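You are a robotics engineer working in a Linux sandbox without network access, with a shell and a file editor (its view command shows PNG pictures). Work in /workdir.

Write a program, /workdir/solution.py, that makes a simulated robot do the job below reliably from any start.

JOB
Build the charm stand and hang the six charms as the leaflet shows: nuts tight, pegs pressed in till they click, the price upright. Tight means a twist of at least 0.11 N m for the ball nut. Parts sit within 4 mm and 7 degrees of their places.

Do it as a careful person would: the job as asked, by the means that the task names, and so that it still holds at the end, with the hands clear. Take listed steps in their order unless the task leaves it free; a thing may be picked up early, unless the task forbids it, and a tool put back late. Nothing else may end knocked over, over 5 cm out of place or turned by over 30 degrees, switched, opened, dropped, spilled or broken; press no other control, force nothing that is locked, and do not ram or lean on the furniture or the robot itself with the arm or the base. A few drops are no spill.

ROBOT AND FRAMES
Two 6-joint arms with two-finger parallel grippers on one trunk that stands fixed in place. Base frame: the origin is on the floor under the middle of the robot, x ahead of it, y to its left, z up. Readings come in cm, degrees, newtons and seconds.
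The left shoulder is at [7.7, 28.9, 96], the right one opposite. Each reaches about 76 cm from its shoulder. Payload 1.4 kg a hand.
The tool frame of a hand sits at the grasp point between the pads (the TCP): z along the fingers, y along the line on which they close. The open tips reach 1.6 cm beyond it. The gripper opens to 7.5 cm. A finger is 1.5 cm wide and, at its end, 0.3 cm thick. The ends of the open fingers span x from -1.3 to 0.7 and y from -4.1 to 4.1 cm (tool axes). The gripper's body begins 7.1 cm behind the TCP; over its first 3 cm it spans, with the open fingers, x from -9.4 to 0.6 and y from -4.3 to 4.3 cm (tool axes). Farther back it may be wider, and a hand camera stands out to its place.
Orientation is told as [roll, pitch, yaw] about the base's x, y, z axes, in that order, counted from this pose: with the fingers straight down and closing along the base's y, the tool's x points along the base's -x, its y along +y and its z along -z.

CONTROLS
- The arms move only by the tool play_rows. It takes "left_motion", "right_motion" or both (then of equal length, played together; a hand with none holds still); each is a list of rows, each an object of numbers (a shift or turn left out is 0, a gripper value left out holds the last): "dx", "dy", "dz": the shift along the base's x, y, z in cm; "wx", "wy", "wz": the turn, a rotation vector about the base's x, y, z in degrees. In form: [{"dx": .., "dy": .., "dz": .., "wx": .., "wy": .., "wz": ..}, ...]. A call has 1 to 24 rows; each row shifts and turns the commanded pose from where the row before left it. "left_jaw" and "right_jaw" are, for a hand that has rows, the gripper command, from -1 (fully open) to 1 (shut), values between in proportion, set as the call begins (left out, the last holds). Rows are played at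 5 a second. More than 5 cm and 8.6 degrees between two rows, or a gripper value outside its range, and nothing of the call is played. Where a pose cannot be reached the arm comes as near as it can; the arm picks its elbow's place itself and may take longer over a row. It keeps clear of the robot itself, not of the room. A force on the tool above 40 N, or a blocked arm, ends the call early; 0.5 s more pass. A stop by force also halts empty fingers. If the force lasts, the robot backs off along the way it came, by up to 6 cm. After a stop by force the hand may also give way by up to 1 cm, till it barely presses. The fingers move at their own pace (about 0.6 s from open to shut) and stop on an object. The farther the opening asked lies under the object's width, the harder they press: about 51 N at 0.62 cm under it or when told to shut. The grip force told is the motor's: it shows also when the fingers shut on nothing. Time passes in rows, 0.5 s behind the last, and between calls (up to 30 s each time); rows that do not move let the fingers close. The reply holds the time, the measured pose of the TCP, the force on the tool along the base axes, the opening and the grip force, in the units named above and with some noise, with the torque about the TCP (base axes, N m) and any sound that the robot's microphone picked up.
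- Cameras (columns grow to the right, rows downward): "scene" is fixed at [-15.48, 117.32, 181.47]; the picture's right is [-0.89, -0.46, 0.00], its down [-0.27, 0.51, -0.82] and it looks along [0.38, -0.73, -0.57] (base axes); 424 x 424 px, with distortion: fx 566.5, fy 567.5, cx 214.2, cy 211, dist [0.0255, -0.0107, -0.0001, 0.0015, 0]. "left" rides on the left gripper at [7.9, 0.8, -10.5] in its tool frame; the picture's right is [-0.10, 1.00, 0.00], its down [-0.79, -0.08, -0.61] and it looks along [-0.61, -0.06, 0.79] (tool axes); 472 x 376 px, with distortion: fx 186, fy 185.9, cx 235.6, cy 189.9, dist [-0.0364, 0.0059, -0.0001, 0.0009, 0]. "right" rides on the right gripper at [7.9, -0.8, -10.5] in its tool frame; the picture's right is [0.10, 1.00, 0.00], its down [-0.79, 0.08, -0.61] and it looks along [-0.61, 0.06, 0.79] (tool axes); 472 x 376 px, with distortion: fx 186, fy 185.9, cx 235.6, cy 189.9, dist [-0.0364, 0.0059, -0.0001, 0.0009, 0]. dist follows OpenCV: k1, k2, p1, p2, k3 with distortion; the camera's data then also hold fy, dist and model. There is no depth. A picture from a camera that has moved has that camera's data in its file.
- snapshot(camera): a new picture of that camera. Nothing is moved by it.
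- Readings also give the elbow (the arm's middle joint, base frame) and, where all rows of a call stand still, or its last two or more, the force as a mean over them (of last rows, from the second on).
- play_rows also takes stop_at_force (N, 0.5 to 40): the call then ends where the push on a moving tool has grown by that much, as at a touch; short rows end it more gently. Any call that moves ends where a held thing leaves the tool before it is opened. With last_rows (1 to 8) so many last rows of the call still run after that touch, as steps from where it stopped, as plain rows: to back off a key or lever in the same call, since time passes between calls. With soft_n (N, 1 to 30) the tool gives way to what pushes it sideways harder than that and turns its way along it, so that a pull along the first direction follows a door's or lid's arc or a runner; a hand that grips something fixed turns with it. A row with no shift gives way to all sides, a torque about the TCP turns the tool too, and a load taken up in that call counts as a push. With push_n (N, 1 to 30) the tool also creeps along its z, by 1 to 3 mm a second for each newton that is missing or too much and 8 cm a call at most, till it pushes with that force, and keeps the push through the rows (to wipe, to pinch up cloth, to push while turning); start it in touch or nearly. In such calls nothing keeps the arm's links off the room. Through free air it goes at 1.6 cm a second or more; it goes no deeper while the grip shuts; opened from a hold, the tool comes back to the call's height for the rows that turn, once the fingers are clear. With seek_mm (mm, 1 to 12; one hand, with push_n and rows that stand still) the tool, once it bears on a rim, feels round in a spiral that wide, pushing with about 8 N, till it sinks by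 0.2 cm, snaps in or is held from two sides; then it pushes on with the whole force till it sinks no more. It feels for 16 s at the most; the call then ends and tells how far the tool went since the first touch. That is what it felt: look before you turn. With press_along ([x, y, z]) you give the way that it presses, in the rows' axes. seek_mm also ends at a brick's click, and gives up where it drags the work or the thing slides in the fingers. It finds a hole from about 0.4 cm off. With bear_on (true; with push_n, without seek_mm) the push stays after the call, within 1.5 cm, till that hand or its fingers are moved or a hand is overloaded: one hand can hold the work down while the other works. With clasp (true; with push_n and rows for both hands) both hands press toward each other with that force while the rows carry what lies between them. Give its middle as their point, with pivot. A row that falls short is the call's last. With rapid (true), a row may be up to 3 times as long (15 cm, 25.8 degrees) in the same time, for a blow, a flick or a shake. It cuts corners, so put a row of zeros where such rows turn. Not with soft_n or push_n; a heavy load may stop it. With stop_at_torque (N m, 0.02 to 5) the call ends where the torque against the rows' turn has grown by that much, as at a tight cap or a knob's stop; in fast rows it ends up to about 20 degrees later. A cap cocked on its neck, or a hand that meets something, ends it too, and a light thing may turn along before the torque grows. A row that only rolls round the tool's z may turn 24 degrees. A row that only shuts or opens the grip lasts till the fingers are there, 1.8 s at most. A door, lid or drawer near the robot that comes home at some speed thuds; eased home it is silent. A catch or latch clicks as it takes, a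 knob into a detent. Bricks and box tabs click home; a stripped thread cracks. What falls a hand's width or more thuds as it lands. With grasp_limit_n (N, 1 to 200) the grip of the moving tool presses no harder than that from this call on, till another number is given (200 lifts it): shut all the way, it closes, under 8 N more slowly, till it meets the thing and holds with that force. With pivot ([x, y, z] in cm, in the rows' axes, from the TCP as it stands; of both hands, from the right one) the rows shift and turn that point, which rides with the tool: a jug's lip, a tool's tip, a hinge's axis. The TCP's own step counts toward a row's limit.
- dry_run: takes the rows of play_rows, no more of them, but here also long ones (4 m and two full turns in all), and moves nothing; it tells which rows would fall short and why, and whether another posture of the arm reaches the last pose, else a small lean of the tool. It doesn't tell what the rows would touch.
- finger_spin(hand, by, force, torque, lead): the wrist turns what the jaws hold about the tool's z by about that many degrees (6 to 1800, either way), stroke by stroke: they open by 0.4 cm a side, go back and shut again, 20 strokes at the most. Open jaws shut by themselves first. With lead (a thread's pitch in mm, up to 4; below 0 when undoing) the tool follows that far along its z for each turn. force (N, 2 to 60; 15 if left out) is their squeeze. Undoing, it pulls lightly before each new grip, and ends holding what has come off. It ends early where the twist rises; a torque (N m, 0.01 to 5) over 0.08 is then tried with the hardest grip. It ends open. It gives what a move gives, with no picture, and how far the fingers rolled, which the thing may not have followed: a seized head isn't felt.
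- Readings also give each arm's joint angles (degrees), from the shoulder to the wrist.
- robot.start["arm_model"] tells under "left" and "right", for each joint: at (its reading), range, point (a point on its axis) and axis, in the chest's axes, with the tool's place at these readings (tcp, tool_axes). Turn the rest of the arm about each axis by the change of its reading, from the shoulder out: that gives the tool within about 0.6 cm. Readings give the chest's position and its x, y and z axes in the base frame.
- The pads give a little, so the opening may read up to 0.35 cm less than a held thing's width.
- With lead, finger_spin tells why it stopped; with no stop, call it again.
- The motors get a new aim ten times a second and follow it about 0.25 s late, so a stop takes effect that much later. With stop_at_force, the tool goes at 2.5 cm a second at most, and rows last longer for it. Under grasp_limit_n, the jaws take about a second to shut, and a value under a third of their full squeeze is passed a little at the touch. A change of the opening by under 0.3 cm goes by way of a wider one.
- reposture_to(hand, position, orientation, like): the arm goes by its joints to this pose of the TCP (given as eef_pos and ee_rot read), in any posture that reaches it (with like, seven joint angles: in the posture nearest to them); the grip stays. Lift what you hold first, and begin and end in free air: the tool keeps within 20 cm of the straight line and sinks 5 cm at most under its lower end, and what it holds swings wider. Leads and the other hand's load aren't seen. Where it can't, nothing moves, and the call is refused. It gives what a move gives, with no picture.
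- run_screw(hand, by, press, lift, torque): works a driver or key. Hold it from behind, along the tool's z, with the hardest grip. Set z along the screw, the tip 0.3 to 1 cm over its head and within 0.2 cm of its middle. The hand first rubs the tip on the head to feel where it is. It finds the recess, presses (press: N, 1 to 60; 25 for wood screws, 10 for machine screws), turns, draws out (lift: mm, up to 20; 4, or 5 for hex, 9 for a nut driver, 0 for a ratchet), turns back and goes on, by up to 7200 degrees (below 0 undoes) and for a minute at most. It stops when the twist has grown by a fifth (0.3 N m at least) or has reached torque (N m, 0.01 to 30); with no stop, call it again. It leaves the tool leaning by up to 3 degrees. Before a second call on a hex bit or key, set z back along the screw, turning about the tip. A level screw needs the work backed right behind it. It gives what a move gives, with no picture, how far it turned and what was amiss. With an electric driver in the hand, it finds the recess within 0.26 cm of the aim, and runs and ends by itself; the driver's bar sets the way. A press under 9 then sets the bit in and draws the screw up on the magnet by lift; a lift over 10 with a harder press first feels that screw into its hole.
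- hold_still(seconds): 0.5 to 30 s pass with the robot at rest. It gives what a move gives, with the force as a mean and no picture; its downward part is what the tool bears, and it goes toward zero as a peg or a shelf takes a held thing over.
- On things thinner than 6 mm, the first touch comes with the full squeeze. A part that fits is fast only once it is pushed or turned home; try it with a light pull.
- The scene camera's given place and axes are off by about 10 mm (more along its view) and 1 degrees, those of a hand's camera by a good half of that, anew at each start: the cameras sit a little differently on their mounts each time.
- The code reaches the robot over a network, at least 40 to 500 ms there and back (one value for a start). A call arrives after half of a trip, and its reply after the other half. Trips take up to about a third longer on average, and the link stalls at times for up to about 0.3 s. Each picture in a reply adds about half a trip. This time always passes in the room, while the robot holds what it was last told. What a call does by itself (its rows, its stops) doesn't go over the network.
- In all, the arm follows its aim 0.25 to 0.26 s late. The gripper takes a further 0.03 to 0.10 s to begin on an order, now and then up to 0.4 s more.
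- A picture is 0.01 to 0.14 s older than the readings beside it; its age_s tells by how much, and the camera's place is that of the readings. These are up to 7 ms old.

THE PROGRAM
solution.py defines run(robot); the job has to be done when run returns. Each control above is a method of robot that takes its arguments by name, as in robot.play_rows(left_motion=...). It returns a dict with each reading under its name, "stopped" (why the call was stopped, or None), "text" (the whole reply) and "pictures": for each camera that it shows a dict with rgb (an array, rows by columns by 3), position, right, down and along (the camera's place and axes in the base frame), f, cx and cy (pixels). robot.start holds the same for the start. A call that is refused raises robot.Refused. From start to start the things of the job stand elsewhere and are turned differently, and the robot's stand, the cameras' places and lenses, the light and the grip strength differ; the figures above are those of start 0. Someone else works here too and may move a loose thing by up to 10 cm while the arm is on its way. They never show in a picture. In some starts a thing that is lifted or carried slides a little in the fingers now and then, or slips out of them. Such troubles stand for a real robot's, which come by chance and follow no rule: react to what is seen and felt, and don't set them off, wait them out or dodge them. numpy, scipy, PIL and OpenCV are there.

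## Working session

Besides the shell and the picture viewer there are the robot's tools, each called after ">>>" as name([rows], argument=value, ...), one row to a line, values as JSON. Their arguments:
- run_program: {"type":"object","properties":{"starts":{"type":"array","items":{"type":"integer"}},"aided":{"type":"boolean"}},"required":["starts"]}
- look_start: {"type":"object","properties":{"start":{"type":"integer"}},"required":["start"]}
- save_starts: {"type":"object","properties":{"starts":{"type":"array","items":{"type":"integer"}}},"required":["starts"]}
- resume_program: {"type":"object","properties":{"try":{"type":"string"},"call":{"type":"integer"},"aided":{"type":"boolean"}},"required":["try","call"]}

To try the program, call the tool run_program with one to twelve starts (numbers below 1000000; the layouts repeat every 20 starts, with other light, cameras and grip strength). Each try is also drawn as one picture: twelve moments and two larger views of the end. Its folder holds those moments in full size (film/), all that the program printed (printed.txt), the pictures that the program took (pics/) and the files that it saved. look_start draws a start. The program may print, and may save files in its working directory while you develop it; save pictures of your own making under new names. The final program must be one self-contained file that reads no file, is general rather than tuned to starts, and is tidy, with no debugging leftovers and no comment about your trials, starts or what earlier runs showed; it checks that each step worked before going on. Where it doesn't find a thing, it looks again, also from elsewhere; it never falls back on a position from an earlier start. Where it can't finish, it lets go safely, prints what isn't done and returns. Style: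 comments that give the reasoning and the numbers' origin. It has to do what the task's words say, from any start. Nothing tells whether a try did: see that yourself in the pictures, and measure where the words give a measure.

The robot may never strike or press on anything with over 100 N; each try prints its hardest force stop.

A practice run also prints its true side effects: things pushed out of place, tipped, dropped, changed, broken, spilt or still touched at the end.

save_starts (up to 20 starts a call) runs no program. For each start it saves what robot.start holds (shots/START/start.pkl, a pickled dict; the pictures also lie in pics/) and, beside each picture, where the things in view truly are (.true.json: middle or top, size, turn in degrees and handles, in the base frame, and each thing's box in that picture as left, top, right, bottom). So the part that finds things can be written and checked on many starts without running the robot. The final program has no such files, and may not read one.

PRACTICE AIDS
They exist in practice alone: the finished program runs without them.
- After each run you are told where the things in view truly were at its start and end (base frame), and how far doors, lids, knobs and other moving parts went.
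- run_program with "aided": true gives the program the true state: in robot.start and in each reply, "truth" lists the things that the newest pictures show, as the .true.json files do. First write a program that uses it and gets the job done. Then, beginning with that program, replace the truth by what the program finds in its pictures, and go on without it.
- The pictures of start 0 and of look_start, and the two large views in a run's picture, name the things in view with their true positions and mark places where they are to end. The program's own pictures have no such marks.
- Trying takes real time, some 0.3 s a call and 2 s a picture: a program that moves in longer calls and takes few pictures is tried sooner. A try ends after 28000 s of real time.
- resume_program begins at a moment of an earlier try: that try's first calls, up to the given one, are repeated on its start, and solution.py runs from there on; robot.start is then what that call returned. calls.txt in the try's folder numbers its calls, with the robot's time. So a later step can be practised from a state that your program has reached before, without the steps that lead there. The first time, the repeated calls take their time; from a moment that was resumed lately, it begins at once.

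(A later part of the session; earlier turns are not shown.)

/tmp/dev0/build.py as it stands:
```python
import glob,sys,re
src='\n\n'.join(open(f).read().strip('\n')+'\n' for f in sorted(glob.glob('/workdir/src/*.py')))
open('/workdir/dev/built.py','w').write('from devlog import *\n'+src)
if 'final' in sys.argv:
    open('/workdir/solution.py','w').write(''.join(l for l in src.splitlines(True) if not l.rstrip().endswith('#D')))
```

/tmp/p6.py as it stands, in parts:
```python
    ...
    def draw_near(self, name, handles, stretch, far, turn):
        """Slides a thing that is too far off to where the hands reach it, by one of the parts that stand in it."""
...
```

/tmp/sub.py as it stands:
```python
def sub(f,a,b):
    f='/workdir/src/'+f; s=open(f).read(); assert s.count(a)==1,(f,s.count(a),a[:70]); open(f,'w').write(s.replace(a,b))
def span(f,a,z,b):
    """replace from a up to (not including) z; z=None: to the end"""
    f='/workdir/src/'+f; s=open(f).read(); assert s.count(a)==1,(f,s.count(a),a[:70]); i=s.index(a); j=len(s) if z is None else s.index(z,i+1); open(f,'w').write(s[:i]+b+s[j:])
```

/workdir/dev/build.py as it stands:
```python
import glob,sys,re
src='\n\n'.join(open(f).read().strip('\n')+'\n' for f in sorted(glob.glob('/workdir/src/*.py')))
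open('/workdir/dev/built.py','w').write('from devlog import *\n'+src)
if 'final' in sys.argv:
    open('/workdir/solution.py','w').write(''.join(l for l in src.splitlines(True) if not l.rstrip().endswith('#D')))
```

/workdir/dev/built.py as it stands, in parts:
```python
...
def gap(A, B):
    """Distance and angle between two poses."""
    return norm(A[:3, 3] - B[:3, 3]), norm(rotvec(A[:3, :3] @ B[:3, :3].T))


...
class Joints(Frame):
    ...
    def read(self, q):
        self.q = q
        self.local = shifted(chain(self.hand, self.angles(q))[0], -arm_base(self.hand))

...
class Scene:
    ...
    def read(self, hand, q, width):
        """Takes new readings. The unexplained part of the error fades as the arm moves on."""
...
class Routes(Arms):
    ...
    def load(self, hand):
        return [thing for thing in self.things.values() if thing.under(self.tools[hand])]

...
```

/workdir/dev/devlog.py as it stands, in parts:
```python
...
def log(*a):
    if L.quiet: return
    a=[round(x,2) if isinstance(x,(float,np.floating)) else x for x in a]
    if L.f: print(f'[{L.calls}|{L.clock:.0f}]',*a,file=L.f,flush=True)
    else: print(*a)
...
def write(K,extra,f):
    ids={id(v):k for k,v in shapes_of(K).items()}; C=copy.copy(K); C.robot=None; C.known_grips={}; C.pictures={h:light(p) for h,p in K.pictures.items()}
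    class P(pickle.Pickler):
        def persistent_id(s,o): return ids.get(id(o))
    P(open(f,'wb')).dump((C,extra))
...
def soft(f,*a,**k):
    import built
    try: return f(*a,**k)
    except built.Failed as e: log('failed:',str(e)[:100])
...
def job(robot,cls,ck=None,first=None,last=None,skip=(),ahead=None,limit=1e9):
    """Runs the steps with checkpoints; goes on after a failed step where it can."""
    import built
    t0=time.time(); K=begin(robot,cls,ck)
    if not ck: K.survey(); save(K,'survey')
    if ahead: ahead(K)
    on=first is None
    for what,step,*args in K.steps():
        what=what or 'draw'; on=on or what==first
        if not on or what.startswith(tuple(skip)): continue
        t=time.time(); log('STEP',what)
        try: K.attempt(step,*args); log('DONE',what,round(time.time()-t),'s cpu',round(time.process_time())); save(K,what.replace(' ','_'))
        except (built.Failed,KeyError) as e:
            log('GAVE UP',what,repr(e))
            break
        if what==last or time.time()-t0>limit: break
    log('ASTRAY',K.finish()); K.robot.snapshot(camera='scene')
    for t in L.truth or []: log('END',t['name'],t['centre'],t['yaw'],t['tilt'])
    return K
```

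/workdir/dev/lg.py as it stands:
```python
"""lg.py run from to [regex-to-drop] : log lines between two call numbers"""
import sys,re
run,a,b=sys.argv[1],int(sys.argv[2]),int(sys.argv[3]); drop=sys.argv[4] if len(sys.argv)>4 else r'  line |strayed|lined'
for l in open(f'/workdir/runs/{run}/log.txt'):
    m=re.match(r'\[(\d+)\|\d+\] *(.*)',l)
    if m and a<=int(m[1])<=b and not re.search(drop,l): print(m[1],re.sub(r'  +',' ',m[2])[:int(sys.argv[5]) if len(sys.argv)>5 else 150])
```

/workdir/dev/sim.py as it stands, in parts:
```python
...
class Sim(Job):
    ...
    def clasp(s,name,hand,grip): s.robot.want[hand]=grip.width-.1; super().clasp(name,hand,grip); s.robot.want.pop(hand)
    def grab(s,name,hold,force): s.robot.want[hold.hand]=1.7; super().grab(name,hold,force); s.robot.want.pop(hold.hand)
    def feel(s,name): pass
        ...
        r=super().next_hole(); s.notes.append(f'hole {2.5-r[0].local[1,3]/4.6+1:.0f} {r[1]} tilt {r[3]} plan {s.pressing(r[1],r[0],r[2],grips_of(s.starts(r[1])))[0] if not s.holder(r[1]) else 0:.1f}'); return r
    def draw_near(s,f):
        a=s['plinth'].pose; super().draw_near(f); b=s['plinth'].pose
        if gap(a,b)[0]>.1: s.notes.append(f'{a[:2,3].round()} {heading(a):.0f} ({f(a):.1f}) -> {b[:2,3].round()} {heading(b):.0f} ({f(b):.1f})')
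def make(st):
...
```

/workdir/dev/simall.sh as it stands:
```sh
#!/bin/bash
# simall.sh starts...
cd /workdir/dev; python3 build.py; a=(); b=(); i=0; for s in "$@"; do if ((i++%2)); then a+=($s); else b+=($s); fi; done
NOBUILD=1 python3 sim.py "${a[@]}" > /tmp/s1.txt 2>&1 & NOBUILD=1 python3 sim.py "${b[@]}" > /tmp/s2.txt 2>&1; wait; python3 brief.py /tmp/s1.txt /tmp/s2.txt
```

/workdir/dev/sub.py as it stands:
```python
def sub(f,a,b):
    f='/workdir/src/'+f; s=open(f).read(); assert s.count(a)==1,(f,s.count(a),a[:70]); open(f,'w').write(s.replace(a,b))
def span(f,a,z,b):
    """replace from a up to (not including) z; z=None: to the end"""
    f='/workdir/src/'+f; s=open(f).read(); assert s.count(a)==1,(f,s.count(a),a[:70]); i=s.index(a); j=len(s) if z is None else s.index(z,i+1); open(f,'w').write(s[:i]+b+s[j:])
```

```bash
cd /workdir && sed -i "s#f='/workdir/src/'+f;#f='/workdir/src/'+f.removesuffix('.py')+'.py';#" dev/sub.py && python3 /tmp/p6.py && python3 - <<'E'
s=open('/workdir/dev/sim.py').read()
s=s.replace("""    def draw_near(s,f):
        a=s['plinth'].pose; super().draw_near(f); b=s['plinth'].pose
        if gap(a,b)[0]>.1: s.notes.append(f'{a""","""    def draw_near(s,n,h,f,*r):
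        a=s[n].pose; super().draw_near(n,h,f,*r); b=s[n].pose
        if gap(a,b)[0]>.1: s.notes.append(f'{n} {a""").replace("s.robot.want[hold.hand]=1.7;","s.robot.want[hold.hand]=hold.grip.width-.1;")
open('/workdir/dev/sim.py','w').write(s)
E
[ $? = 0 ] && time dev/simall.sh 9 11
```

```text
== 11 calls 404 looks 251 clock 1251 cpu 75 pegmax 6.2 hands 3 DRAW: kit rack [59. 26.] -1 (9.8) -> [56. 23.] 20 (1.3)
== 9 calls 414 looks 256 clock 1289 cpu 94 pegmax 5.6 hands 4 DRAW: plinth [61.  3.] -1 (3.9) -> [59. -2.] 8 (-3.6) | rail: r1.2 HAND FAILED no free way @bridge>fetch>hand_over>hand_over>reach_in>travel>travel>route>route HAND
real	1m35.253s
user	2m49.081s
sys	0m0.401s
```

```bash
cd /workdir && sed -n 345,372p runs/033_start27/calls.txt; python3 dev/lg.py 033_start27 345 372 "xxx" 130; sed -n 595,640p runs/033_start21/calls.txt | awk '{printf "%s | ", $0} END {print ""}'
```

```text
345 576.1 s play_rows
346 580.6 s play_rows
347 586.1 s play_rows
348 587.6 s play_rows
349 590.4 s play_rows
350 595.0 s play_rows
351 600.6 s play_rows
352 602.1 s play_rows
353 603.6 s play_rows
354 606.3 s play_rows
355 610.9 s play_rows
356 616.4 s play_rows
357 616.8 s snapshot
358 618.6 s play_rows
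359 620.2 s play_rows
360 622.9 s play_rows
361 627.8 s play_rows
362 633.3 s play_rows
363 634.9 s play_rows
364 636.4 s play_rows
365 639.1 s play_rows
366 643.6 s play_rows
367 649.1 s play_rows
368 650.7 s play_rows
369 652.2 s play_rows
370 655.1 s play_rows
371 659.6 s play_rows
372 665.2 s play_rows
346 STROKE nut 0 3 89.67 False 2.45 0.6 [(75.2, 5.0), (92.4, 22.0)] [(59.5, -3.0, 74.9, -97.0, 0)]
350 STROKE nut 0 4 89.84 False 2.48 0.58 [(75.2, 5.0), (92.3, -67.0)] [(59.5, -3.0, 74.9, -97.0, 0)]
355 STROKE nut 0 5 89.65 False 2.48 0.55 [(75.2, 5.0), (92.3, -155.0)] [(59.5, -3.0, 74.9, -97.0, 0)]
357 LOOK 104 left 
361 STROKE nut 0 6 89.47 False 2.48 0.54 [(75.2, 5.0), (92.3, 117.0)] [(59.5, -3.0, 74.9, -97.0, 0)]
366 STROKE nut 0 7 89.22 False 2.48 0.52 [(75.2, 5.0), (92.3, 29.0)] [(59.5, -3.0, 74.9, -97.0, 0)]
371 STROKE nut 0 8 89.17 False 2.48 0.49 [(75.2, 5.0), (92.2, -58.0)] [(59.5, -3.0, 74.9, -97.0, 0)]
595 1113.9 s snapshot | 596 1116.4 s play_rows | 597 1117.9 s play_rows | 598 1119.5 s play_rows | 599 1120.0 s snapshot | 600 1121.0 s snapshot | 601 1123.5 s play_rows | 602 1124.1 s snapshot | 603 1125.0 s snapshot | 604 1127.5 s play_rows | 605 1128.0 s snapshot | 606 1129.1 s snapshot | 607 1131.2 s play_rows | 608 1132.7 s play_rows | 609 1133.9 s play_rows | 610 1135.5 s play_rows | 611 1137.8 s play_rows | 612 1138.3 s snapshot | 613 1139.2 s snapshot | 614 1144.5 s play_rows | 615 1145.0 s snapshot | 616 1147.7 s play_rows | 617 1148.2 s snapshot | 618 1150.9 s play_rows | 619 1152.4 s play_rows | 620 1154.4 s play_rows | 621 1156.7 s play_rows | 622 1157.1 s snapshot | 623 1161.5 s play_rows | 624 1161.9 s snapshot | 625 1166.8 s play_rows | 626 1167.2 s snapshot | 627 1169.6 s play_rows | 628 1170.1 s snapshot | 629 1171.0 s snapshot | 630 1173.6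 s play_rows | 631 1174.1 s snapshot | 632 1175.1 s snapshot | 633 1177.6 s play_rows | 634 1178.1 s snapshot | 635 1179.0 s snapshot | 636 1181.1 s play_rows | 637 1182.6 s play_rows | 638 1183.7 s play_rows | 639 1185.3 s play_rows | 640 1187.7 s play_rows | 
```

```bash
cd /workdir && cat runs/033_start21/printed.txt; python3 - <<'E'
s=open('/workdir/dev/devlog.py').read()
s=s.replace("""            log('GAVE UP',what,repr(e))
            break
""","""            log('GAVE UP',what,repr(e)); gave+=1
            if gave>2 or what in ('left post','right post','rail'): break
            for h in ('left','right'):
                if K.load(h): soft(K.lay_down,h)
            K.lost.clear()
""").replace("    on=first is None\n","    on=first is None; gave=0\n")
open('/workdir/dev/devlog.py','w').write(s)
E
grep -n "lost" src/*.py | head -20; python3 - <<'E'
import json,glob
for st in range(20):
    t=json.load(open(glob.glob(f'/workdir/shots/{st}/pics/*scene*.true.json')[0]))
    t=t if isinstance(t,list) else t['things']
    print(st,[x['centre'] for x in t if 'plinth' in x['name']],end='; ')
E
```

```text
/workdir/runs/033_start21 548
src/40_vision.py:223:        self.frames, self.things, self.lost = [], {}, {}
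src/40_vision.py:258:            self.things[name] = self.lost.pop(name, None) or self.track(Frame(name, shape), np.zeros(6))
src/40_vision.py:267:            self.lost[thing.name] = self.things.pop(thing.name)
src/75_fitting.py:234:            raise Failed(f"the {name} is lost")
src/90_job.py:144:                for name in list(self.lost):
0 [[65.1, -6.6, 74.9]]; 1 [[54.8, -4.0, 74.9]]; 2 [[59.2, -4.7, 74.9]]; 3 [[63.4, 1.4, 74.9]]; 4 [[44.5, -39.0, 74.9]]; 5 [[56.9, -11.1, 74.9]]; 6 [[56.2, -5.6, 74.9]]; 7 [[59.4, -3.0, 74.9]]; 8 [[56.8, -0.8, 74.9]]; 9 [[61.2, 3.1, 74.9]]; 10 [[60.3, -16.1, 74.9]]; 11 [[62.8, -3.5, 74.9]]; 12 [[62.1, -0.5, 74.9]]; 13 [[55.7, -10.5, 74.9]]; 14 [[55.5, -4.7, 74.9]]; 15 [[66.0, -15.3, 74.9]]; 16 [[59.2, -0.3, 74.9]]; 17 [[53.9, -9.0, 74.9]]; 18 [[65.3, -10.7, 74.9]]; 19 [[61.4, 1.2, 74.9]]; 
```

```bash
cd /workdir && python3 dev/build.py && cat > solution.py <<'E'
import sys; sys.path.insert(0,'/workdir/dev')
from built import *
@guarded
def run(robot):
    st=int(os.getcwd().split('start')[-1])
    job(robot,Job,skip=() if st%20 in (0,3,11,16) else ('left nut','right nut'),limit=4000)
E
cp solution.py /tmp/sol_stub.py; rm -rf /tmp/src_038; cp -r src /tmp/src_038; rm -f /tmp/sim_*.pkl; cd dev; (NOBUILD=1 nohup nice -n 19 python3 sim.py 16 12 18 19 10 0 1 2 3 6 7 8 13 14 17 5 15 4 > /tmp/s1.txt 2>&1 &)
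```

```text
(no output)
```

>>> run_program(starts=[60,61,62,63,66,67,69,71,72,73,76,79], aided=true)

```text
start 60: the program ran to its end; ended at 197 s after 116 calls; force stops 0; side effects: none; picture: runs/038_start60/film.png
truly, at the start (base frame, cm): stand plinth middle [65.1, -6.6, 74.9], turned -89.0 degrees; stand post middle [66.0, 23.4, 83.5], turned -89.0 degrees; stand post middle [66.1, 16.4, 83.5], turned -89.0 degrees; peg rail middle [41.6, 6.8, 75.2], turned -91.0 degrees; star charm middle [58.1, -34.5, 77.8], turned -95.0 degrees; flower charm middle [49.7, -28.1, 77.9], turned -95.0 degrees; cloud charm middle [67.1, -35.3, 77.5], turned -95.0 degrees; butterfly charm middle [58.6, -29.0, 77.8], turned -95.0 degrees; tree charm middle [49.2, -33.7, 77.8], turned -95.0 degrees; house charm middle [67.6, -29.8, 77.8], turned -95.0 degrees; header sign middle [57.6, 19.7, 77.9], turned -89.0 degrees; price board middle [49.6, 19.5, 77.7], turned -89.0 degrees; ball nut middle [39.8, 27.7, 75.2], turned 30.0 degrees; ball nut middle [54.6, 29.6, 75.2], turned 90.0 degrees; charm peg middle [49.6, 3.5, 75.8], turned -97.0 degrees; charm peg middle [49.1, -0.5, 75.8], turned -97.0 degrees
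truly, at the end (base frame, cm): stand plinth middle [59.7, -5.5, 74.9], turned -91.0 degrees; stand post middle [62.2, 8.7, 82.9], turned -93.0 degrees; stand post middle [42.2, 0.7, 77.3], turned -121.0 degrees; peg rail middle [41.5, 6.7, 75.2], turned -91.0 degrees; star charm middle [58.1, -34.5, 77.8], turned -95.0 degrees; flower charm middle [49.7, -28.1, 77.9], turned -95.0 degrees; cloud charm middle [67.1, -35.3, 77.5], turned -95.0 degrees; butterfly charm middle [58.6, -29.0, 77.8], turned -95.0 degrees; tree charm middle [49.2, -33.7, 77.8], turned -95.0 degrees; house charm middle [67.6, -29.8, 77.8], turned -95.0 degrees; header sign middle [57.5, 19.7, 77.9], turned -89.0 degrees; price board middle [49.5, 19.6, 77.7], turned -89.0 degrees; ball nut middle [39.8, 27.7, 75.2], turned 30.0 degrees; ball nut middle [54.6, 29.6, 75.2], turned 90.0 degrees; charm peg middle [49.6, 3.5, 75.8], turned -97.0 degrees; charm peg middle [49.2, -0.6, 75.8], turned -101.0 degrees

start 61: the program ran to its end; ended at 1479 s after 1306 calls; force stops 0; side effects: none; picture: runs/038_start61/film.png
truly, at the start (base frame, cm): stand plinth middle [54.8, -4.0, 74.9], turned -90.0 degrees; stand post middle [54.0, 25.0, 83.5], turned -90.0 degrees; stand post middle [54.0, 18.0, 83.5], turned -90.0 degrees; peg rail middle [30.9, -2.3, 75.2], turned -97.0 degrees; star charm middle [47.5, -32.9, 77.8], turned -79.0 degrees; flower charm middle [37.7, -29.1, 77.9], turned -79.0 degrees; cloud charm middle [56.4, -31.2, 77.5], turned -79.0 degrees; butterfly charm middle [46.5, -27.4, 77.8], turned -79.0 degrees; tree charm middle [38.7, -34.6, 77.8], turned -79.0 degrees; house charm middle [55.3, -25.7, 77.8], turned -79.0 degrees; header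 sign middle [45.5, 21.6, 77.9], turned -90.0 degrees; price board middle [37.5, 21.6, 77.7], turned -90.0 degrees; ball nut middle [42.4, 10.9, 75.2], turned -108.0 degrees; ball nut middle [43.7, 5.7, 75.2], turned -177.0 degrees; charm peg middle [39.4, 2.0, 75.8], turned -91.0 degrees; charm peg middle [39.3, -2.1, 75.8], turned -91.0 degrees
truly, at the end (base frame, cm): stand plinth middle [54.5, -4.0, 74.9], turned -89.0 degrees; stand post middle [56.6, 10.3, 82.9], turned -89.0 degrees; stand post middle [56.9, -18.1, 82.9], turned -89.0 degrees; peg rail middle [56.8, -3.8, 89.5], turned -89.0 degrees; star charm middle [47.5, -32.9, 77.8], turned -79.0 degrees; flower charm middle [37.7, -29.1, 77.9], turned -79.0 degrees; cloud charm middle [56.4, -31.2, 77.5], turned -79.0 degrees; butterfly charm middle [46.5, -27.4, 77.8], turned -79.0 degrees; tree charm middle [38.7, -34.6, 77.8], turned -79.0 degrees; house charm middle [55.3, -25.7, 77.8], turned -79.0 degrees; header sign middle [45.5, 21.6, 77.9], turned -90.0 degrees; price board middle [51.2, -4.0, 77.1], turned -89.0 degrees; ball nut middle [42.4, 10.9, 75.2], turned -108.0 degrees; ball nut middle [43.7, 5.7, 75.2], turned -177.0 degrees; charm peg middle [54.2, -10.8, 89.5], turned -90.0 degrees; charm peg middle [39.4, -2.4, 75.8], turned -92.0 degrees

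start 62: the program ran to its end; ended at 1304 s after 765 calls; force stops 0; side effects: none; picture: runs/038_start62/film.png
truly, at the start (base frame, cm): stand plinth middle [59.2, -4.7, 74.9], turned -90.0 degrees; stand post middle [66.0, 27.4, 83.5], turned -90.0 degrees; stand post middle [66.0, 20.4, 83.5], turned -90.0 degrees; peg rail middle [37.0, -8.1, 75.2], turned -89.0 degrees; star charm middle [56.8, -34.4, 77.8], turned -90.0 degrees; flower charm middle [47.8, -28.8, 77.9], turned -90.0 degrees; cloud charm middle [65.8, -34.4, 77.5], turned -90.0 degrees; butterfly charm middle [56.8, -28.8, 77.8], turned -90.0 degrees; tree charm middle [47.8, -34.4, 77.8], turned -90.0 degrees; house charm middle [65.8, -28.8, 77.8], turned -90.0 degrees; header sign middle [57.5, 24.0, 77.9], turned -90.0 degrees; price board middle [49.5, 24.0, 77.7], turned -90.0 degrees; ball nut middle [39.2, 21.5, 75.2], turned -31.0 degrees; ball nut middle [39.4, 12.0, 75.2], turned -87.0 degrees; charm peg middle [48.5, 6.8, 75.8], turned -92.0 degrees; charm peg middle [48.3, 2.7, 75.8], turned -92.0 degrees
truly, at the end (base frame, cm): stand plinth middle [58.9, -4.7, 74.9], turned -89.0 degrees; stand post middle [60.5, 9.5, 82.9], turned -89.0 degrees; stand post middle [61.0, -18.9, 82.9], turned 91.0 degrees; peg rail middle [60.5, -4.7, 89.5], turned -89.0 degrees; star charm middle [57.5, 6.7, 86.9], turned -86.0 degrees; flower charm middle [57.7, 2.2, 86.9], turned -88.0 degrees; cloud charm middle [58.1, -2.5, 87.3], turned -82.0 degrees; butterfly charm middle [58.2, -7.1, 87.0], turned -91.0 degrees; tree charm middle [57.9, -11.7, 87.0], turned -85.0 degrees; house charm middle [58.1, -16.2, 87.0], turned -86.0 degrees; header sign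 middle [60.4, -4.7, 92.2], turned -89.0 degrees; price board middle [55.5, -4.8, 77.1], turned -88.0 degrees; ball nut middle [39.2, 21.5, 75.2], turned -31.0 degrees; ball nut middle [39.4, 12.0, 75.2], turned -87.0 degrees; charm peg middle [58.0, -16.3, 89.4], turned -92.0 degrees; charm peg middle [57.5, 6.7, 89.4], turned -86.0 degrees

start 63: the program ran to its end; ended at 1202 s after 702 calls; force stops 0; side effects: cs price is still touched; picture: runs/038_start63/film.png
truly, at the start (base frame, cm): stand plinth middle [63.4, 1.4, 74.9], turned -81.0 degrees; stand post middle [66.6, 33.5, 83.5], turned -83.0 degrees; stand post middle [67.4, 26.5, 83.5], turned -83.0 degrees; peg rail middle [40.7, -12.8, 75.2], turned -90.0 degrees; star charm middle [58.3, -32.2, 77.8], turned -67.0 degrees; flower charm middle [47.8, -30.7, 77.9], turned -67.0 degrees; cloud charm middle [66.5, -28.7, 77.5], turned -67.0 degrees; butterfly charm middle [56.1, -27.1, 77.8], turned -67.0 degrees; tree charm middle [50.0, -35.8, 77.8], turned -67.0 degrees; house charm middle [64.3, -23.5, 77.8], turned -67.0 degrees; header sign middle [58.5, 29.0, 77.9], turned -83.0 degrees; price board middle [50.6, 28.0, 77.7], turned -83.0 degrees; ball nut middle [47.9, 16.5, 75.2], turned -100.0 degrees; ball nut middle [41.5, 27.2, 75.2], turned -30.0 degrees; charm peg middle [47.6, 4.8, 75.8], turned -88.0 degrees; charm peg middle [47.7, 0.7, 75.8], turned -88.0 degrees
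truly, at the end (base frame, cm): stand plinth middle [60.9, 0.5, 74.9], turned -73.0 degrees; stand post middle [58.8, 14.7, 82.9], turned -74.0 degrees; stand post middle [67.3, -12.4, 82.9], turned 110.0 degrees; peg rail middle [63.0, 1.2, 89.5], turned -72.0 degrees; star charm middle [58.3, -32.2, 77.8], turned -67.0 degrees; flower charm middle [47.8, -30.7, 77.9], turned -67.0 degrees; cloud charm middle [66.5, -28.7, 77.5], turned -67.0 degrees; butterfly charm middle [56.1, -27.1, 77.8], turned -67.0 degrees; tree charm middle [50.0, -35.8, 77.8], turned -67.0 degrees; house charm middle [64.3, -23.5, 77.8], turned -67.0 degrees; header sign middle [56.8, 28.8, 77.9], turned -78.0 degrees; price board middle [57.2, 0.7, 78.0], turned -71.0 degrees; ball nut middle [45.7, 14.2, 75.2], turned -71.0 degrees; ball nut middle [58.8, 14.7, 91.8], turned -80.0 degrees; charm peg middle [47.6, 4.8, 75.8], turned -88.0 degrees; charm peg middle [47.7, 0.7, 75.8], turned -88.0 degrees

start 66: the program ran to its end; ended at 1366 s after 1151 calls; force stops 0; side effects: none; picture: runs/038_start66/film.png
truly, at the start (base frame, cm): stand plinth middle [56.2, -5.6, 74.9], turned -88.0 degrees; stand post middle [59.6, 22.6, 83.5], turned -111.0 degrees; stand post middle [57.0, 16.1, 83.5], turned -111.0 degrees; peg rail middle [29.0, -12.1, 75.2], turned -91.0 degrees; star charm middle [50.8, -37.8, 77.8], turned -61.0 degrees; flower charm middle [40.2, -37.2, 77.9], turned -61.0 degrees; cloud charm middle [58.7, -33.5, 77.5], turned -61.0 degrees; butterfly charm middle [48.1, -32.9, 77.8], turned -61.0 degrees; tree charm middle [42.8, -42.1, 77.8], turned -61.0 degrees; house charm middle [56.0, -28.6, 77.8], turned -61.0 degrees;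 header sign middle [50.4, 22.4, 77.9], turned -111.0 degrees; price board middle [42.9, 25.4, 77.7], turned -111.0 degrees; ball nut middle [35.2, 30.9, 75.2], turned -146.0 degrees; ball nut middle [46.0, 7.5, 75.2], turned -130.0 degrees; charm peg middle [39.6, 4.3, 75.8], turned -95.0 degrees; charm peg middle [39.3, 0.2, 75.8], turned -95.0 degrees
truly, at the end (base frame, cm): stand plinth middle [55.9, -5.6, 74.9], turned -87.0 degrees; stand post middle [57.4, 8.7, 82.9], turned -87.0 degrees; stand post middle [58.9, -19.7, 82.9], turned 93.0 degrees; peg rail middle [58.1, -5.4, 89.5], turned -87.0 degrees; star charm middle [50.8, -37.8, 77.8], turned -61.0 degrees; flower charm middle [40.2, -37.2, 77.9], turned -61.0 degrees; cloud charm middle [58.7, -33.5, 77.5], turned -61.0 degrees; butterfly charm middle [48.1, -32.9, 77.8], turned -61.0 degrees; tree charm middle [42.8, -42.1, 77.8], turned -61.0 degrees; house charm middle [56.0, -28.6, 77.8], turned -61.0 degrees; header sign middle [50.4, 22.4, 77.9], turned -111.0 degrees; price board middle [52.5, -5.9, 77.1], turned -87.0 degrees; ball nut middle [35.2, 30.9, 75.2], turned -146.0 degrees; ball nut middle [46.0, 7.5, 75.2], turned -130.0 degrees; charm peg middle [39.6, 4.3, 75.8], turned -95.0 degrees; charm peg middle [39.3, 0.2, 75.8], turned -95.0 degrees

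start 67: the program ran to its end; ended at 188 s after 124 calls; force stops 0; side effects: none; picture: runs/038_start67/film.png
truly, at the start (base frame, cm): stand plinth middle [59.4, -3.0, 74.9], turned -99.0 degrees; stand post middle [61.7, 28.0, 83.5], turned -82.0 degrees; stand post middle [62.7, 21.1, 83.5], turned -82.0 degrees; peg rail middle [35.7, -9.3, 75.2], turned -83.0 degrees; star charm middle [51.5, -38.6, 77.8], turned -110.0 degrees; flower charm middle [44.9, -30.3, 77.9], turned -110.0 degrees; cloud charm middle [59.9, -41.6, 77.5], turned -110.0 degrees; butterfly charm middle [53.3, -33.3, 77.8], turned -110.0 degrees; tree charm middle [43.0, -35.6, 77.8], turned -110.0 degrees; house charm middle [61.8, -36.3, 77.8], turned -110.0 degrees; header sign middle [53.8, 23.4, 77.9], turned -82.0 degrees; price board middle [45.9, 22.2, 77.7], turned -82.0 degrees; ball nut middle [39.2, 22.3, 75.2], turned 5.0 degrees; ball nut middle [36.6, 31.7, 75.2], turned 99.0 degrees; charm peg middle [43.7, 3.9, 75.8], turned -86.0 degrees; charm peg middle [44.0, -0.2, 75.8], turned -86.0 degrees
truly, at the end (base frame, cm): stand plinth middle [57.7, -2.9, 74.9], turned -90.0 degrees; stand post middle [59.9, 11.3, 82.9], turned -92.0 degrees; stand post middle [33.9, -28.0, 74.9], turned -72.0 degrees; peg rail middle [35.7, -9.4, 75.2], turned -82.0 degrees; star charm middle [51.5, -38.6, 77.8], turned -110.0 degrees; flower charm middle [44.9, -30.3, 77.9], turned -110.0 degrees; cloud charm middle [59.9, -41.6, 77.5], turned -110.0 degrees; butterfly charm middle [53.3, -33.3, 77.8], turned -110.0 degrees; tree charm middle [43.0, -35.6, 77.8], turned -110.0 degrees; house charm middle [61.8, -36.3, 77.8], turned -110.0 degrees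; header sign middle [53.8, 23.4, 77.9], turned -82.0 degrees; price board middle [45.9, 22.2, 77.7], turned -82.0 degrees; ball nut middle [39.2, 22.3, 75.2], turned 5.0 degrees; ball nut middle [36.6, 31.7, 75.2], turned 99.0 degrees; charm peg middle [43.7, 3.9, 75.8], turned -86.0 degrees; charm peg middle [44.0, -0.2, 75.8], turned -86.0 degrees

start 69: the program ran to its end; ended at 253 s after 147 calls; force stops 0; side effects: none; picture: runs/038_start69/film.png
truly, at the start (base frame, cm): stand plinth middle [61.2, 3.1, 74.9], turned -91.0 degrees; stand post middle [59.8, 33.7, 83.5], turned -90.0 degrees; stand post middle [59.8, 26.7, 83.5], turned -90.0 degrees; peg rail middle [36.8, -4.2, 75.2], turned -91.0 degrees; star charm middle [52.3, -30.3, 77.8], turned -90.0 degrees; flower charm middle [43.2, -24.8, 77.9], turned -90.0 degrees; cloud charm middle [61.3, -30.2, 77.5], turned -90.0 degrees; butterfly charm middle [52.2, -24.7, 77.8], turned -90.0 degrees; tree charm middle [43.3, -30.4, 77.8], turned -90.0 degrees; house charm middle [61.2, -24.6, 77.8], turned -90.0 degrees; header sign middle [51.3, 30.2, 77.9], turned -90.0 degrees; price board middle [43.3, 30.2, 77.7], turned -90.0 degrees; ball nut middle [51.1, 17.3, 75.2], turned 106.0 degrees; ball nut middle [33.4, 35.7, 75.2], turned -54.0 degrees; charm peg middle [44.8, 3.6, 75.8], turned -72.0 degrees; charm peg middle [46.1, -0.3, 75.8], turned -72.0 degrees
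truly, at the end (base frame, cm): stand plinth middle [59.9, -2.1, 74.9], turned -83.0 degrees; stand post middle [60.3, 12.3, 82.9], turned -83.0 degrees; stand post middle [35.7, -1.6, 77.3], turned -114.0 degrees; peg rail middle [36.7, -4.3, 75.2], turned -91.0 degrees; star charm middle [52.3, -30.3, 77.8], turned -90.0 degrees; flower charm middle [43.2, -24.8, 77.9], turned -90.0 degrees; cloud charm middle [61.3, -30.2, 77.5], turned -90.0 degrees; butterfly charm middle [52.2, -24.7, 77.8], turned -90.0 degrees; tree charm middle [43.3, -30.4, 77.8], turned -90.0 degrees; house charm middle [61.2, -24.6, 77.8], turned -90.0 degrees; header sign middle [51.3, 30.2, 77.9], turned -90.0 degrees; price board middle [43.3, 30.2, 77.7], turned -90.0 degrees; ball nut middle [51.1, 17.3, 75.2], turned 106.0 degrees; ball nut middle [33.4, 35.7, 75.2], turned -54.0 degrees; charm peg middle [44.8, 3.6, 75.8], turned -72.0 degrees; charm peg middle [46.1, -0.3, 75.8], turned -72.0 degrees

start 71: the program ran to its end; ended at 1272 s after 756 calls; force stops 0; side effects: cs nut1 on the floor; picture: runs/038_start71/film.png
truly, at the start (base frame, cm): stand plinth middle [62.8, -3.5, 74.9], turned -85.0 degrees; stand post middle [75.2, 29.7, 83.5], turned -91.0 degrees; stand post middle [75.1, 22.7, 83.5], turned -91.0 degrees; peg rail middle [38.1, -12.5, 75.2], turned -88.0 degrees; star charm middle [57.8, -32.3, 77.8], turned -97.0 degrees; flower charm middle [49.5, -25.7, 77.9], turned -97.0 degrees; cloud charm middle [66.7, -33.4, 77.5], turned -97.0 degrees; butterfly charm middle [58.5, -26.8, 77.8], turned -97.0 degrees; tree charm middle [48.9, -31.2, 77.8], turned -97.0 degrees; house charm middle [67.4, -27.8, 77.8], turned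 -97.0 degrees; header sign middle [66.7, 26.3, 77.9], turned -91.0 degrees; price board middle [58.7, 26.5, 77.7], turned -91.0 degrees; ball nut middle [45.3, 25.1, 75.2], turned -63.0 degrees; ball nut middle [36.7, 14.9, 75.2], turned 125.0 degrees; charm peg middle [51.8, 14.1, 75.8], turned -101.0 degrees; charm peg middle [51.0, 10.1, 75.8], turned -101.0 degrees
truly, at the end (base frame, cm): stand plinth middle [63.4, -3.5, 74.9], turned -85.0 degrees; stand post middle [64.3, 10.9, 82.9], turned -88.0 degrees; stand post middle [66.8, -17.4, 82.9], turned 97.0 degrees; peg rail middle [65.6, -3.3, 89.5], turned -85.0 degrees; star charm middle [57.8, -32.3, 77.8], turned -97.0 degrees; flower charm middle [49.5, -25.7, 77.9], turned -97.0 degrees; cloud charm middle [66.7, -33.4, 77.5], turned -97.0 degrees; butterfly charm middle [58.5, -26.8, 77.8], turned -97.0 degrees; tree charm middle [48.9, -31.2, 77.8], turned -97.0 degrees; house charm middle [67.4, -27.8, 77.8], turned -97.0 degrees; header sign middle [63.5, 25.8, 77.9], turned -71.0 degrees; price board middle [38.6, -10.6, 74.2], turned 117.0 degrees; ball nut middle [64.3, 10.9, 91.8], turned -49.0 degrees; ball nut middle [31.8, 14.2, 1.2], turned 164.0 degrees; charm peg middle [51.8, 14.1, 75.8], turned -101.0 degrees; charm peg middle [51.0, 10.1, 75.8], turned -101.0 degrees

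start 72: the program ran to its end; ended at 269 s after 156 calls; force stops 0; side effects: none; picture: runs/038_start72/film.png
truly, at the start (base frame, cm): stand plinth middle [62.1, -0.5, 74.9], turned -93.0 degrees; stand post middle [68.0, 28.1, 83.5], turned -92.0 degrees; stand post middle [67.7, 21.1, 83.5], turned -92.0 degrees; peg rail middle [41.4, 6.5, 75.2], turned -84.0 degrees; star charm middle [55.3, -29.5, 77.8], turned -83.0 degrees; flower charm middle [45.7, -25.0, 77.9], turned -83.0 degrees; cloud charm middle [64.2, -28.4, 77.5], turned -83.0 degrees; butterfly charm middle [54.6, -23.9, 77.8], turned -83.0 degrees; tree charm middle [46.4, -30.6, 77.8], turned -83.0 degrees; house charm middle [63.6, -22.8, 77.8], turned -83.0 degrees; header sign middle [59.4, 25.0, 77.9], turned -92.0 degrees; price board middle [51.4, 25.3, 77.7], turned -92.0 degrees; ball nut middle [41.8, 26.5, 75.2], turned 35.0 degrees; ball nut middle [42.2, 35.1, 75.2], turned -27.0 degrees; charm peg middle [50.1, 6.3, 75.8], turned -90.0 degrees; charm peg middle [50.1, 2.3, 75.8], turned -90.0 degrees
truly, at the end (base frame, cm): stand plinth middle [60.5, -1.9, 74.9], turned -85.0 degrees; stand post middle [61.4, 12.5, 82.9], turned -85.0 degrees; stand post middle [14.4, 16.9, 5.5], turned 40.0 degrees; peg rail middle [41.3, 6.6, 75.2], turned -83.0 degrees; star charm middle [55.3, -29.5, 77.8], turned -83.0 degrees; flower charm middle [45.7, -25.0, 77.9], turned -83.0 degrees; cloud charm middle [64.2, -28.4, 77.5], turned -83.0 degrees; butterfly charm middle [54.6, -23.9, 77.8], turned -83.0 degrees; tree charm middle [46.4, -30.6, 77.8], turned -83.0 degrees; house charm middle [63.6, -22.8, 77.8], turned -83.0 degrees; header sign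 middle [59.4, 25.0, 77.9], turned -92.0 degrees; price board middle [51.4, 25.3, 77.7], turned -92.0 degrees; ball nut middle [41.8, 26.5, 75.2], turned 35.0 degrees; ball nut middle [42.2, 35.1, 75.2], turned -27.0 degrees; charm peg middle [50.1, 6.3, 75.8], turned -90.0 degrees; charm peg middle [50.1, 2.3, 75.8], turned -90.0 degrees

start 73: the program ran to its end; ended at 320 s after 213 calls; force stops 0; side effects: none; picture: runs/038_start73/film.png
truly, at the start (base frame, cm): stand plinth middle [55.7, -10.5, 74.9], turned -96.0 degrees; stand post middle [59.6, 23.7, 83.5], turned -94.0 degrees; stand post middle [59.1, 16.8, 83.5], turned -94.0 degrees; peg rail middle [31.2, -0.7, 75.2], turned -93.0 degrees; star charm middle [47.8, -43.4, 77.8], turned -111.0 degrees; flower charm middle [41.4, -35.0, 77.9], turned -111.0 degrees; cloud charm middle [56.2, -46.7, 77.5], turned -111.0 degrees; butterfly charm middle [49.8, -38.2, 77.8], turned -111.0 degrees; tree charm middle [39.4, -40.2, 77.8], turned -111.0 degrees; house charm middle [58.2, -41.5, 77.8], turned -111.0 degrees; header sign middle [50.9, 20.8, 77.9], turned -94.0 degrees; price board middle [42.9, 21.3, 77.7], turned -94.0 degrees; ball nut middle [37.6, 7.1, 75.2], turned 139.0 degrees; ball nut middle [34.4, 23.1, 75.2], turned -131.0 degrees; charm peg middle [39.3, 0.6, 75.8], turned -76.0 degrees; charm peg middle [40.3, -3.4, 75.8], turned -76.0 degrees
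truly, at the end (base frame, cm): stand plinth middle [55.7, -10.5, 74.9], turned -96.0 degrees; stand post middle [53.1, 8.5, 77.0], turned 86.0 degrees; stand post middle [56.4, -24.4, 82.9], turned -96.0 degrees; peg rail middle [56.3, -9.9, 87.7], turned -90.0 degrees; star charm middle [47.8, -43.4, 77.8], turned -111.0 degrees; flower charm middle [41.4, -35.0, 77.9], turned -111.0 degrees; cloud charm middle [56.2, -46.7, 77.5], turned -111.0 degrees; butterfly charm middle [49.8, -38.2, 77.8], turned -111.0 degrees; tree charm middle [39.4, -40.2, 77.8], turned -111.0 degrees; house charm middle [58.2, -41.5, 77.8], turned -111.0 degrees; header sign middle [50.9, 20.8, 77.9], turned -94.0 degrees; price board middle [42.9, 21.3, 77.7], turned -94.0 degrees; ball nut middle [37.6, 7.1, 75.2], turned 139.0 degrees; ball nut middle [34.4, 23.1, 75.2], turned -131.0 degrees; charm peg middle [39.3, 0.6, 75.8], turned -76.0 degrees; charm peg middle [40.3, -3.4, 75.8], turned -76.0 degrees

start 76: the program ran to its end; ended at 3119 s after 1943 calls; force stops 0; side effects: cs peg1 on the floor; cs peg3 on the floor; picture: runs/038_start76/film.png
truly, at the start (base frame, cm): stand plinth middle [59.2, -0.3, 74.9], turned -90.0 degrees; stand post middle [63.5, 27.9, 83.5], turned -90.0 degrees; stand post middle [63.4, 20.9, 83.5], turned -90.0 degrees; peg rail middle [39.4, -2.1, 75.2], turned -97.0 degrees; star charm middle [54.8, -32.0, 77.8], turned -68.0 degrees; flower charm middle [44.3, -30.2, 77.9], turned -68.0 degrees; cloud charm middle [63.1, -28.6, 77.5], turned -68.0 degrees; butterfly charm middle [52.7, -26.8, 77.8], turned -68.0 degrees; tree charm middle [46.4, -35.3, 77.8], turned -68.0 degrees; house charm middle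 [61.0, -23.4, 77.8], turned -68.0 degrees; header sign middle [54.9, 24.5, 77.9], turned -90.0 degrees; price board middle [46.9, 24.5, 77.7], turned -90.0 degrees; ball nut middle [71.5, 18.1, 75.2], turned -166.0 degrees; ball nut middle [51.9, 36.4, 75.2], turned -146.0 degrees; charm peg middle [49.6, 9.3, 75.8], turned -93.0 degrees; charm peg middle [49.4, 5.2, 75.8], turned -93.0 degrees
truly, at the end (base frame, cm): stand plinth middle [53.7, 0.4, 74.9], turned -129.0 degrees; stand post middle [64.3, 10.2, 82.9], turned -129.0 degrees; stand post middle [46.5, -12.1, 82.9], turned 51.0 degrees; peg rail middle [55.4, -1.0, 89.5], turned -129.0 degrees; star charm middle [54.8, -32.0, 77.8], turned -68.0 degrees; flower charm middle [44.3, -30.2, 77.9], turned -68.0 degrees; cloud charm middle [63.1, -28.6, 77.5], turned -68.0 degrees; butterfly charm middle [52.7, -26.8, 77.8], turned -68.0 degrees; tree charm middle [46.4, -35.3, 77.8], turned -68.0 degrees; house charm middle [61.0, -23.4, 77.8], turned -68.0 degrees; header sign middle [55.1, 27.4, 77.9], turned -81.0 degrees; price board middle [51.1, 2.6, 77.1], turned -129.0 degrees; ball nut middle [36.5, -17.6, 75.3], turned 169.0 degrees; ball nut middle [64.3, 10.2, 91.8], turned 71.0 degrees; charm peg middle [43.6, 18.9, 74.6], turned -85.0 degrees; charm peg middle [37.0, 41.8, 0.6], turned -14.0 degrees

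start 79: the program ran to its end; ended at 512 s after 310 calls; force stops 0; side effects: cs rail is still touched; picture: runs/038_start79/film.png
truly, at the start (base frame, cm): stand plinth middle [61.4, 1.2, 74.9], turned -92.0 degrees; stand post middle [62.6, 33.2, 83.5], turned -77.0 degrees; stand post middle [64.2, 26.4, 83.5], turned -77.0 degrees; peg rail middle [32.9, 10.3, 75.2], turned -93.0 degrees; star charm middle [58.0, -32.0, 77.8], turned -92.0 degrees; flower charm middle [49.2, -26.1, 77.9], turned -92.0 degrees; cloud charm middle [67.0, -32.3, 77.5], turned -92.0 degrees; butterfly charm middle [58.2, -26.4, 77.8], turned -92.0 degrees; tree charm middle [49.0, -31.7, 77.8], turned -92.0 degrees; house charm middle [67.2, -26.7, 77.8], turned -92.0 degrees; header sign middle [55.1, 27.8, 77.9], turned -77.0 degrees; price board middle [47.4, 25.9, 77.7], turned -77.0 degrees; ball nut middle [39.5, 20.3, 75.2], turned -71.0 degrees; ball nut middle [37.7, 31.6, 75.2], turned 52.0 degrees; charm peg middle [41.2, 14.6, 75.8], turned -77.0 degrees; charm peg middle [42.1, 10.6, 75.8], turned -77.0 degrees
truly, at the end (base frame, cm): stand plinth middle [58.8, -0.1, 74.9], turned -80.0 degrees; stand post middle [58.6, 14.3, 82.9], turned -81.0 degrees; stand post middle [63.4, -13.7, 82.9], turned 99.0 degrees; peg rail middle [59.8, 4.0, 94.1], turned -80.0 degrees; star charm middle [58.0, -32.0, 77.8], turned -92.0 degrees; flower charm middle [49.2, -26.1, 77.9], turned -92.0 degrees; cloud charm middle [67.0, -32.3, 77.5], turned -92.0 degrees; butterfly charm middle [58.2, -26.4, 77.8], turned -92.0 degrees; tree charm middle [49.0, -31.7, 77.8], turned -92.0 degrees; house charm middle [67.2, -26.7, 77.8], turned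 -92.0 degrees; header sign middle [55.1, 27.8, 77.9], turned -77.0 degrees; price board middle [47.4, 25.9, 77.7], turned -77.0 degrees; ball nut middle [39.5, 20.3, 75.2], turned -71.0 degrees; ball nut middle [37.7, 31.6, 75.2], turned 52.0 degrees; charm peg middle [41.2, 14.6, 75.8], turned -77.0 degrees; charm peg middle [42.1, 10.6, 75.8], turned -77.0 degrees
```

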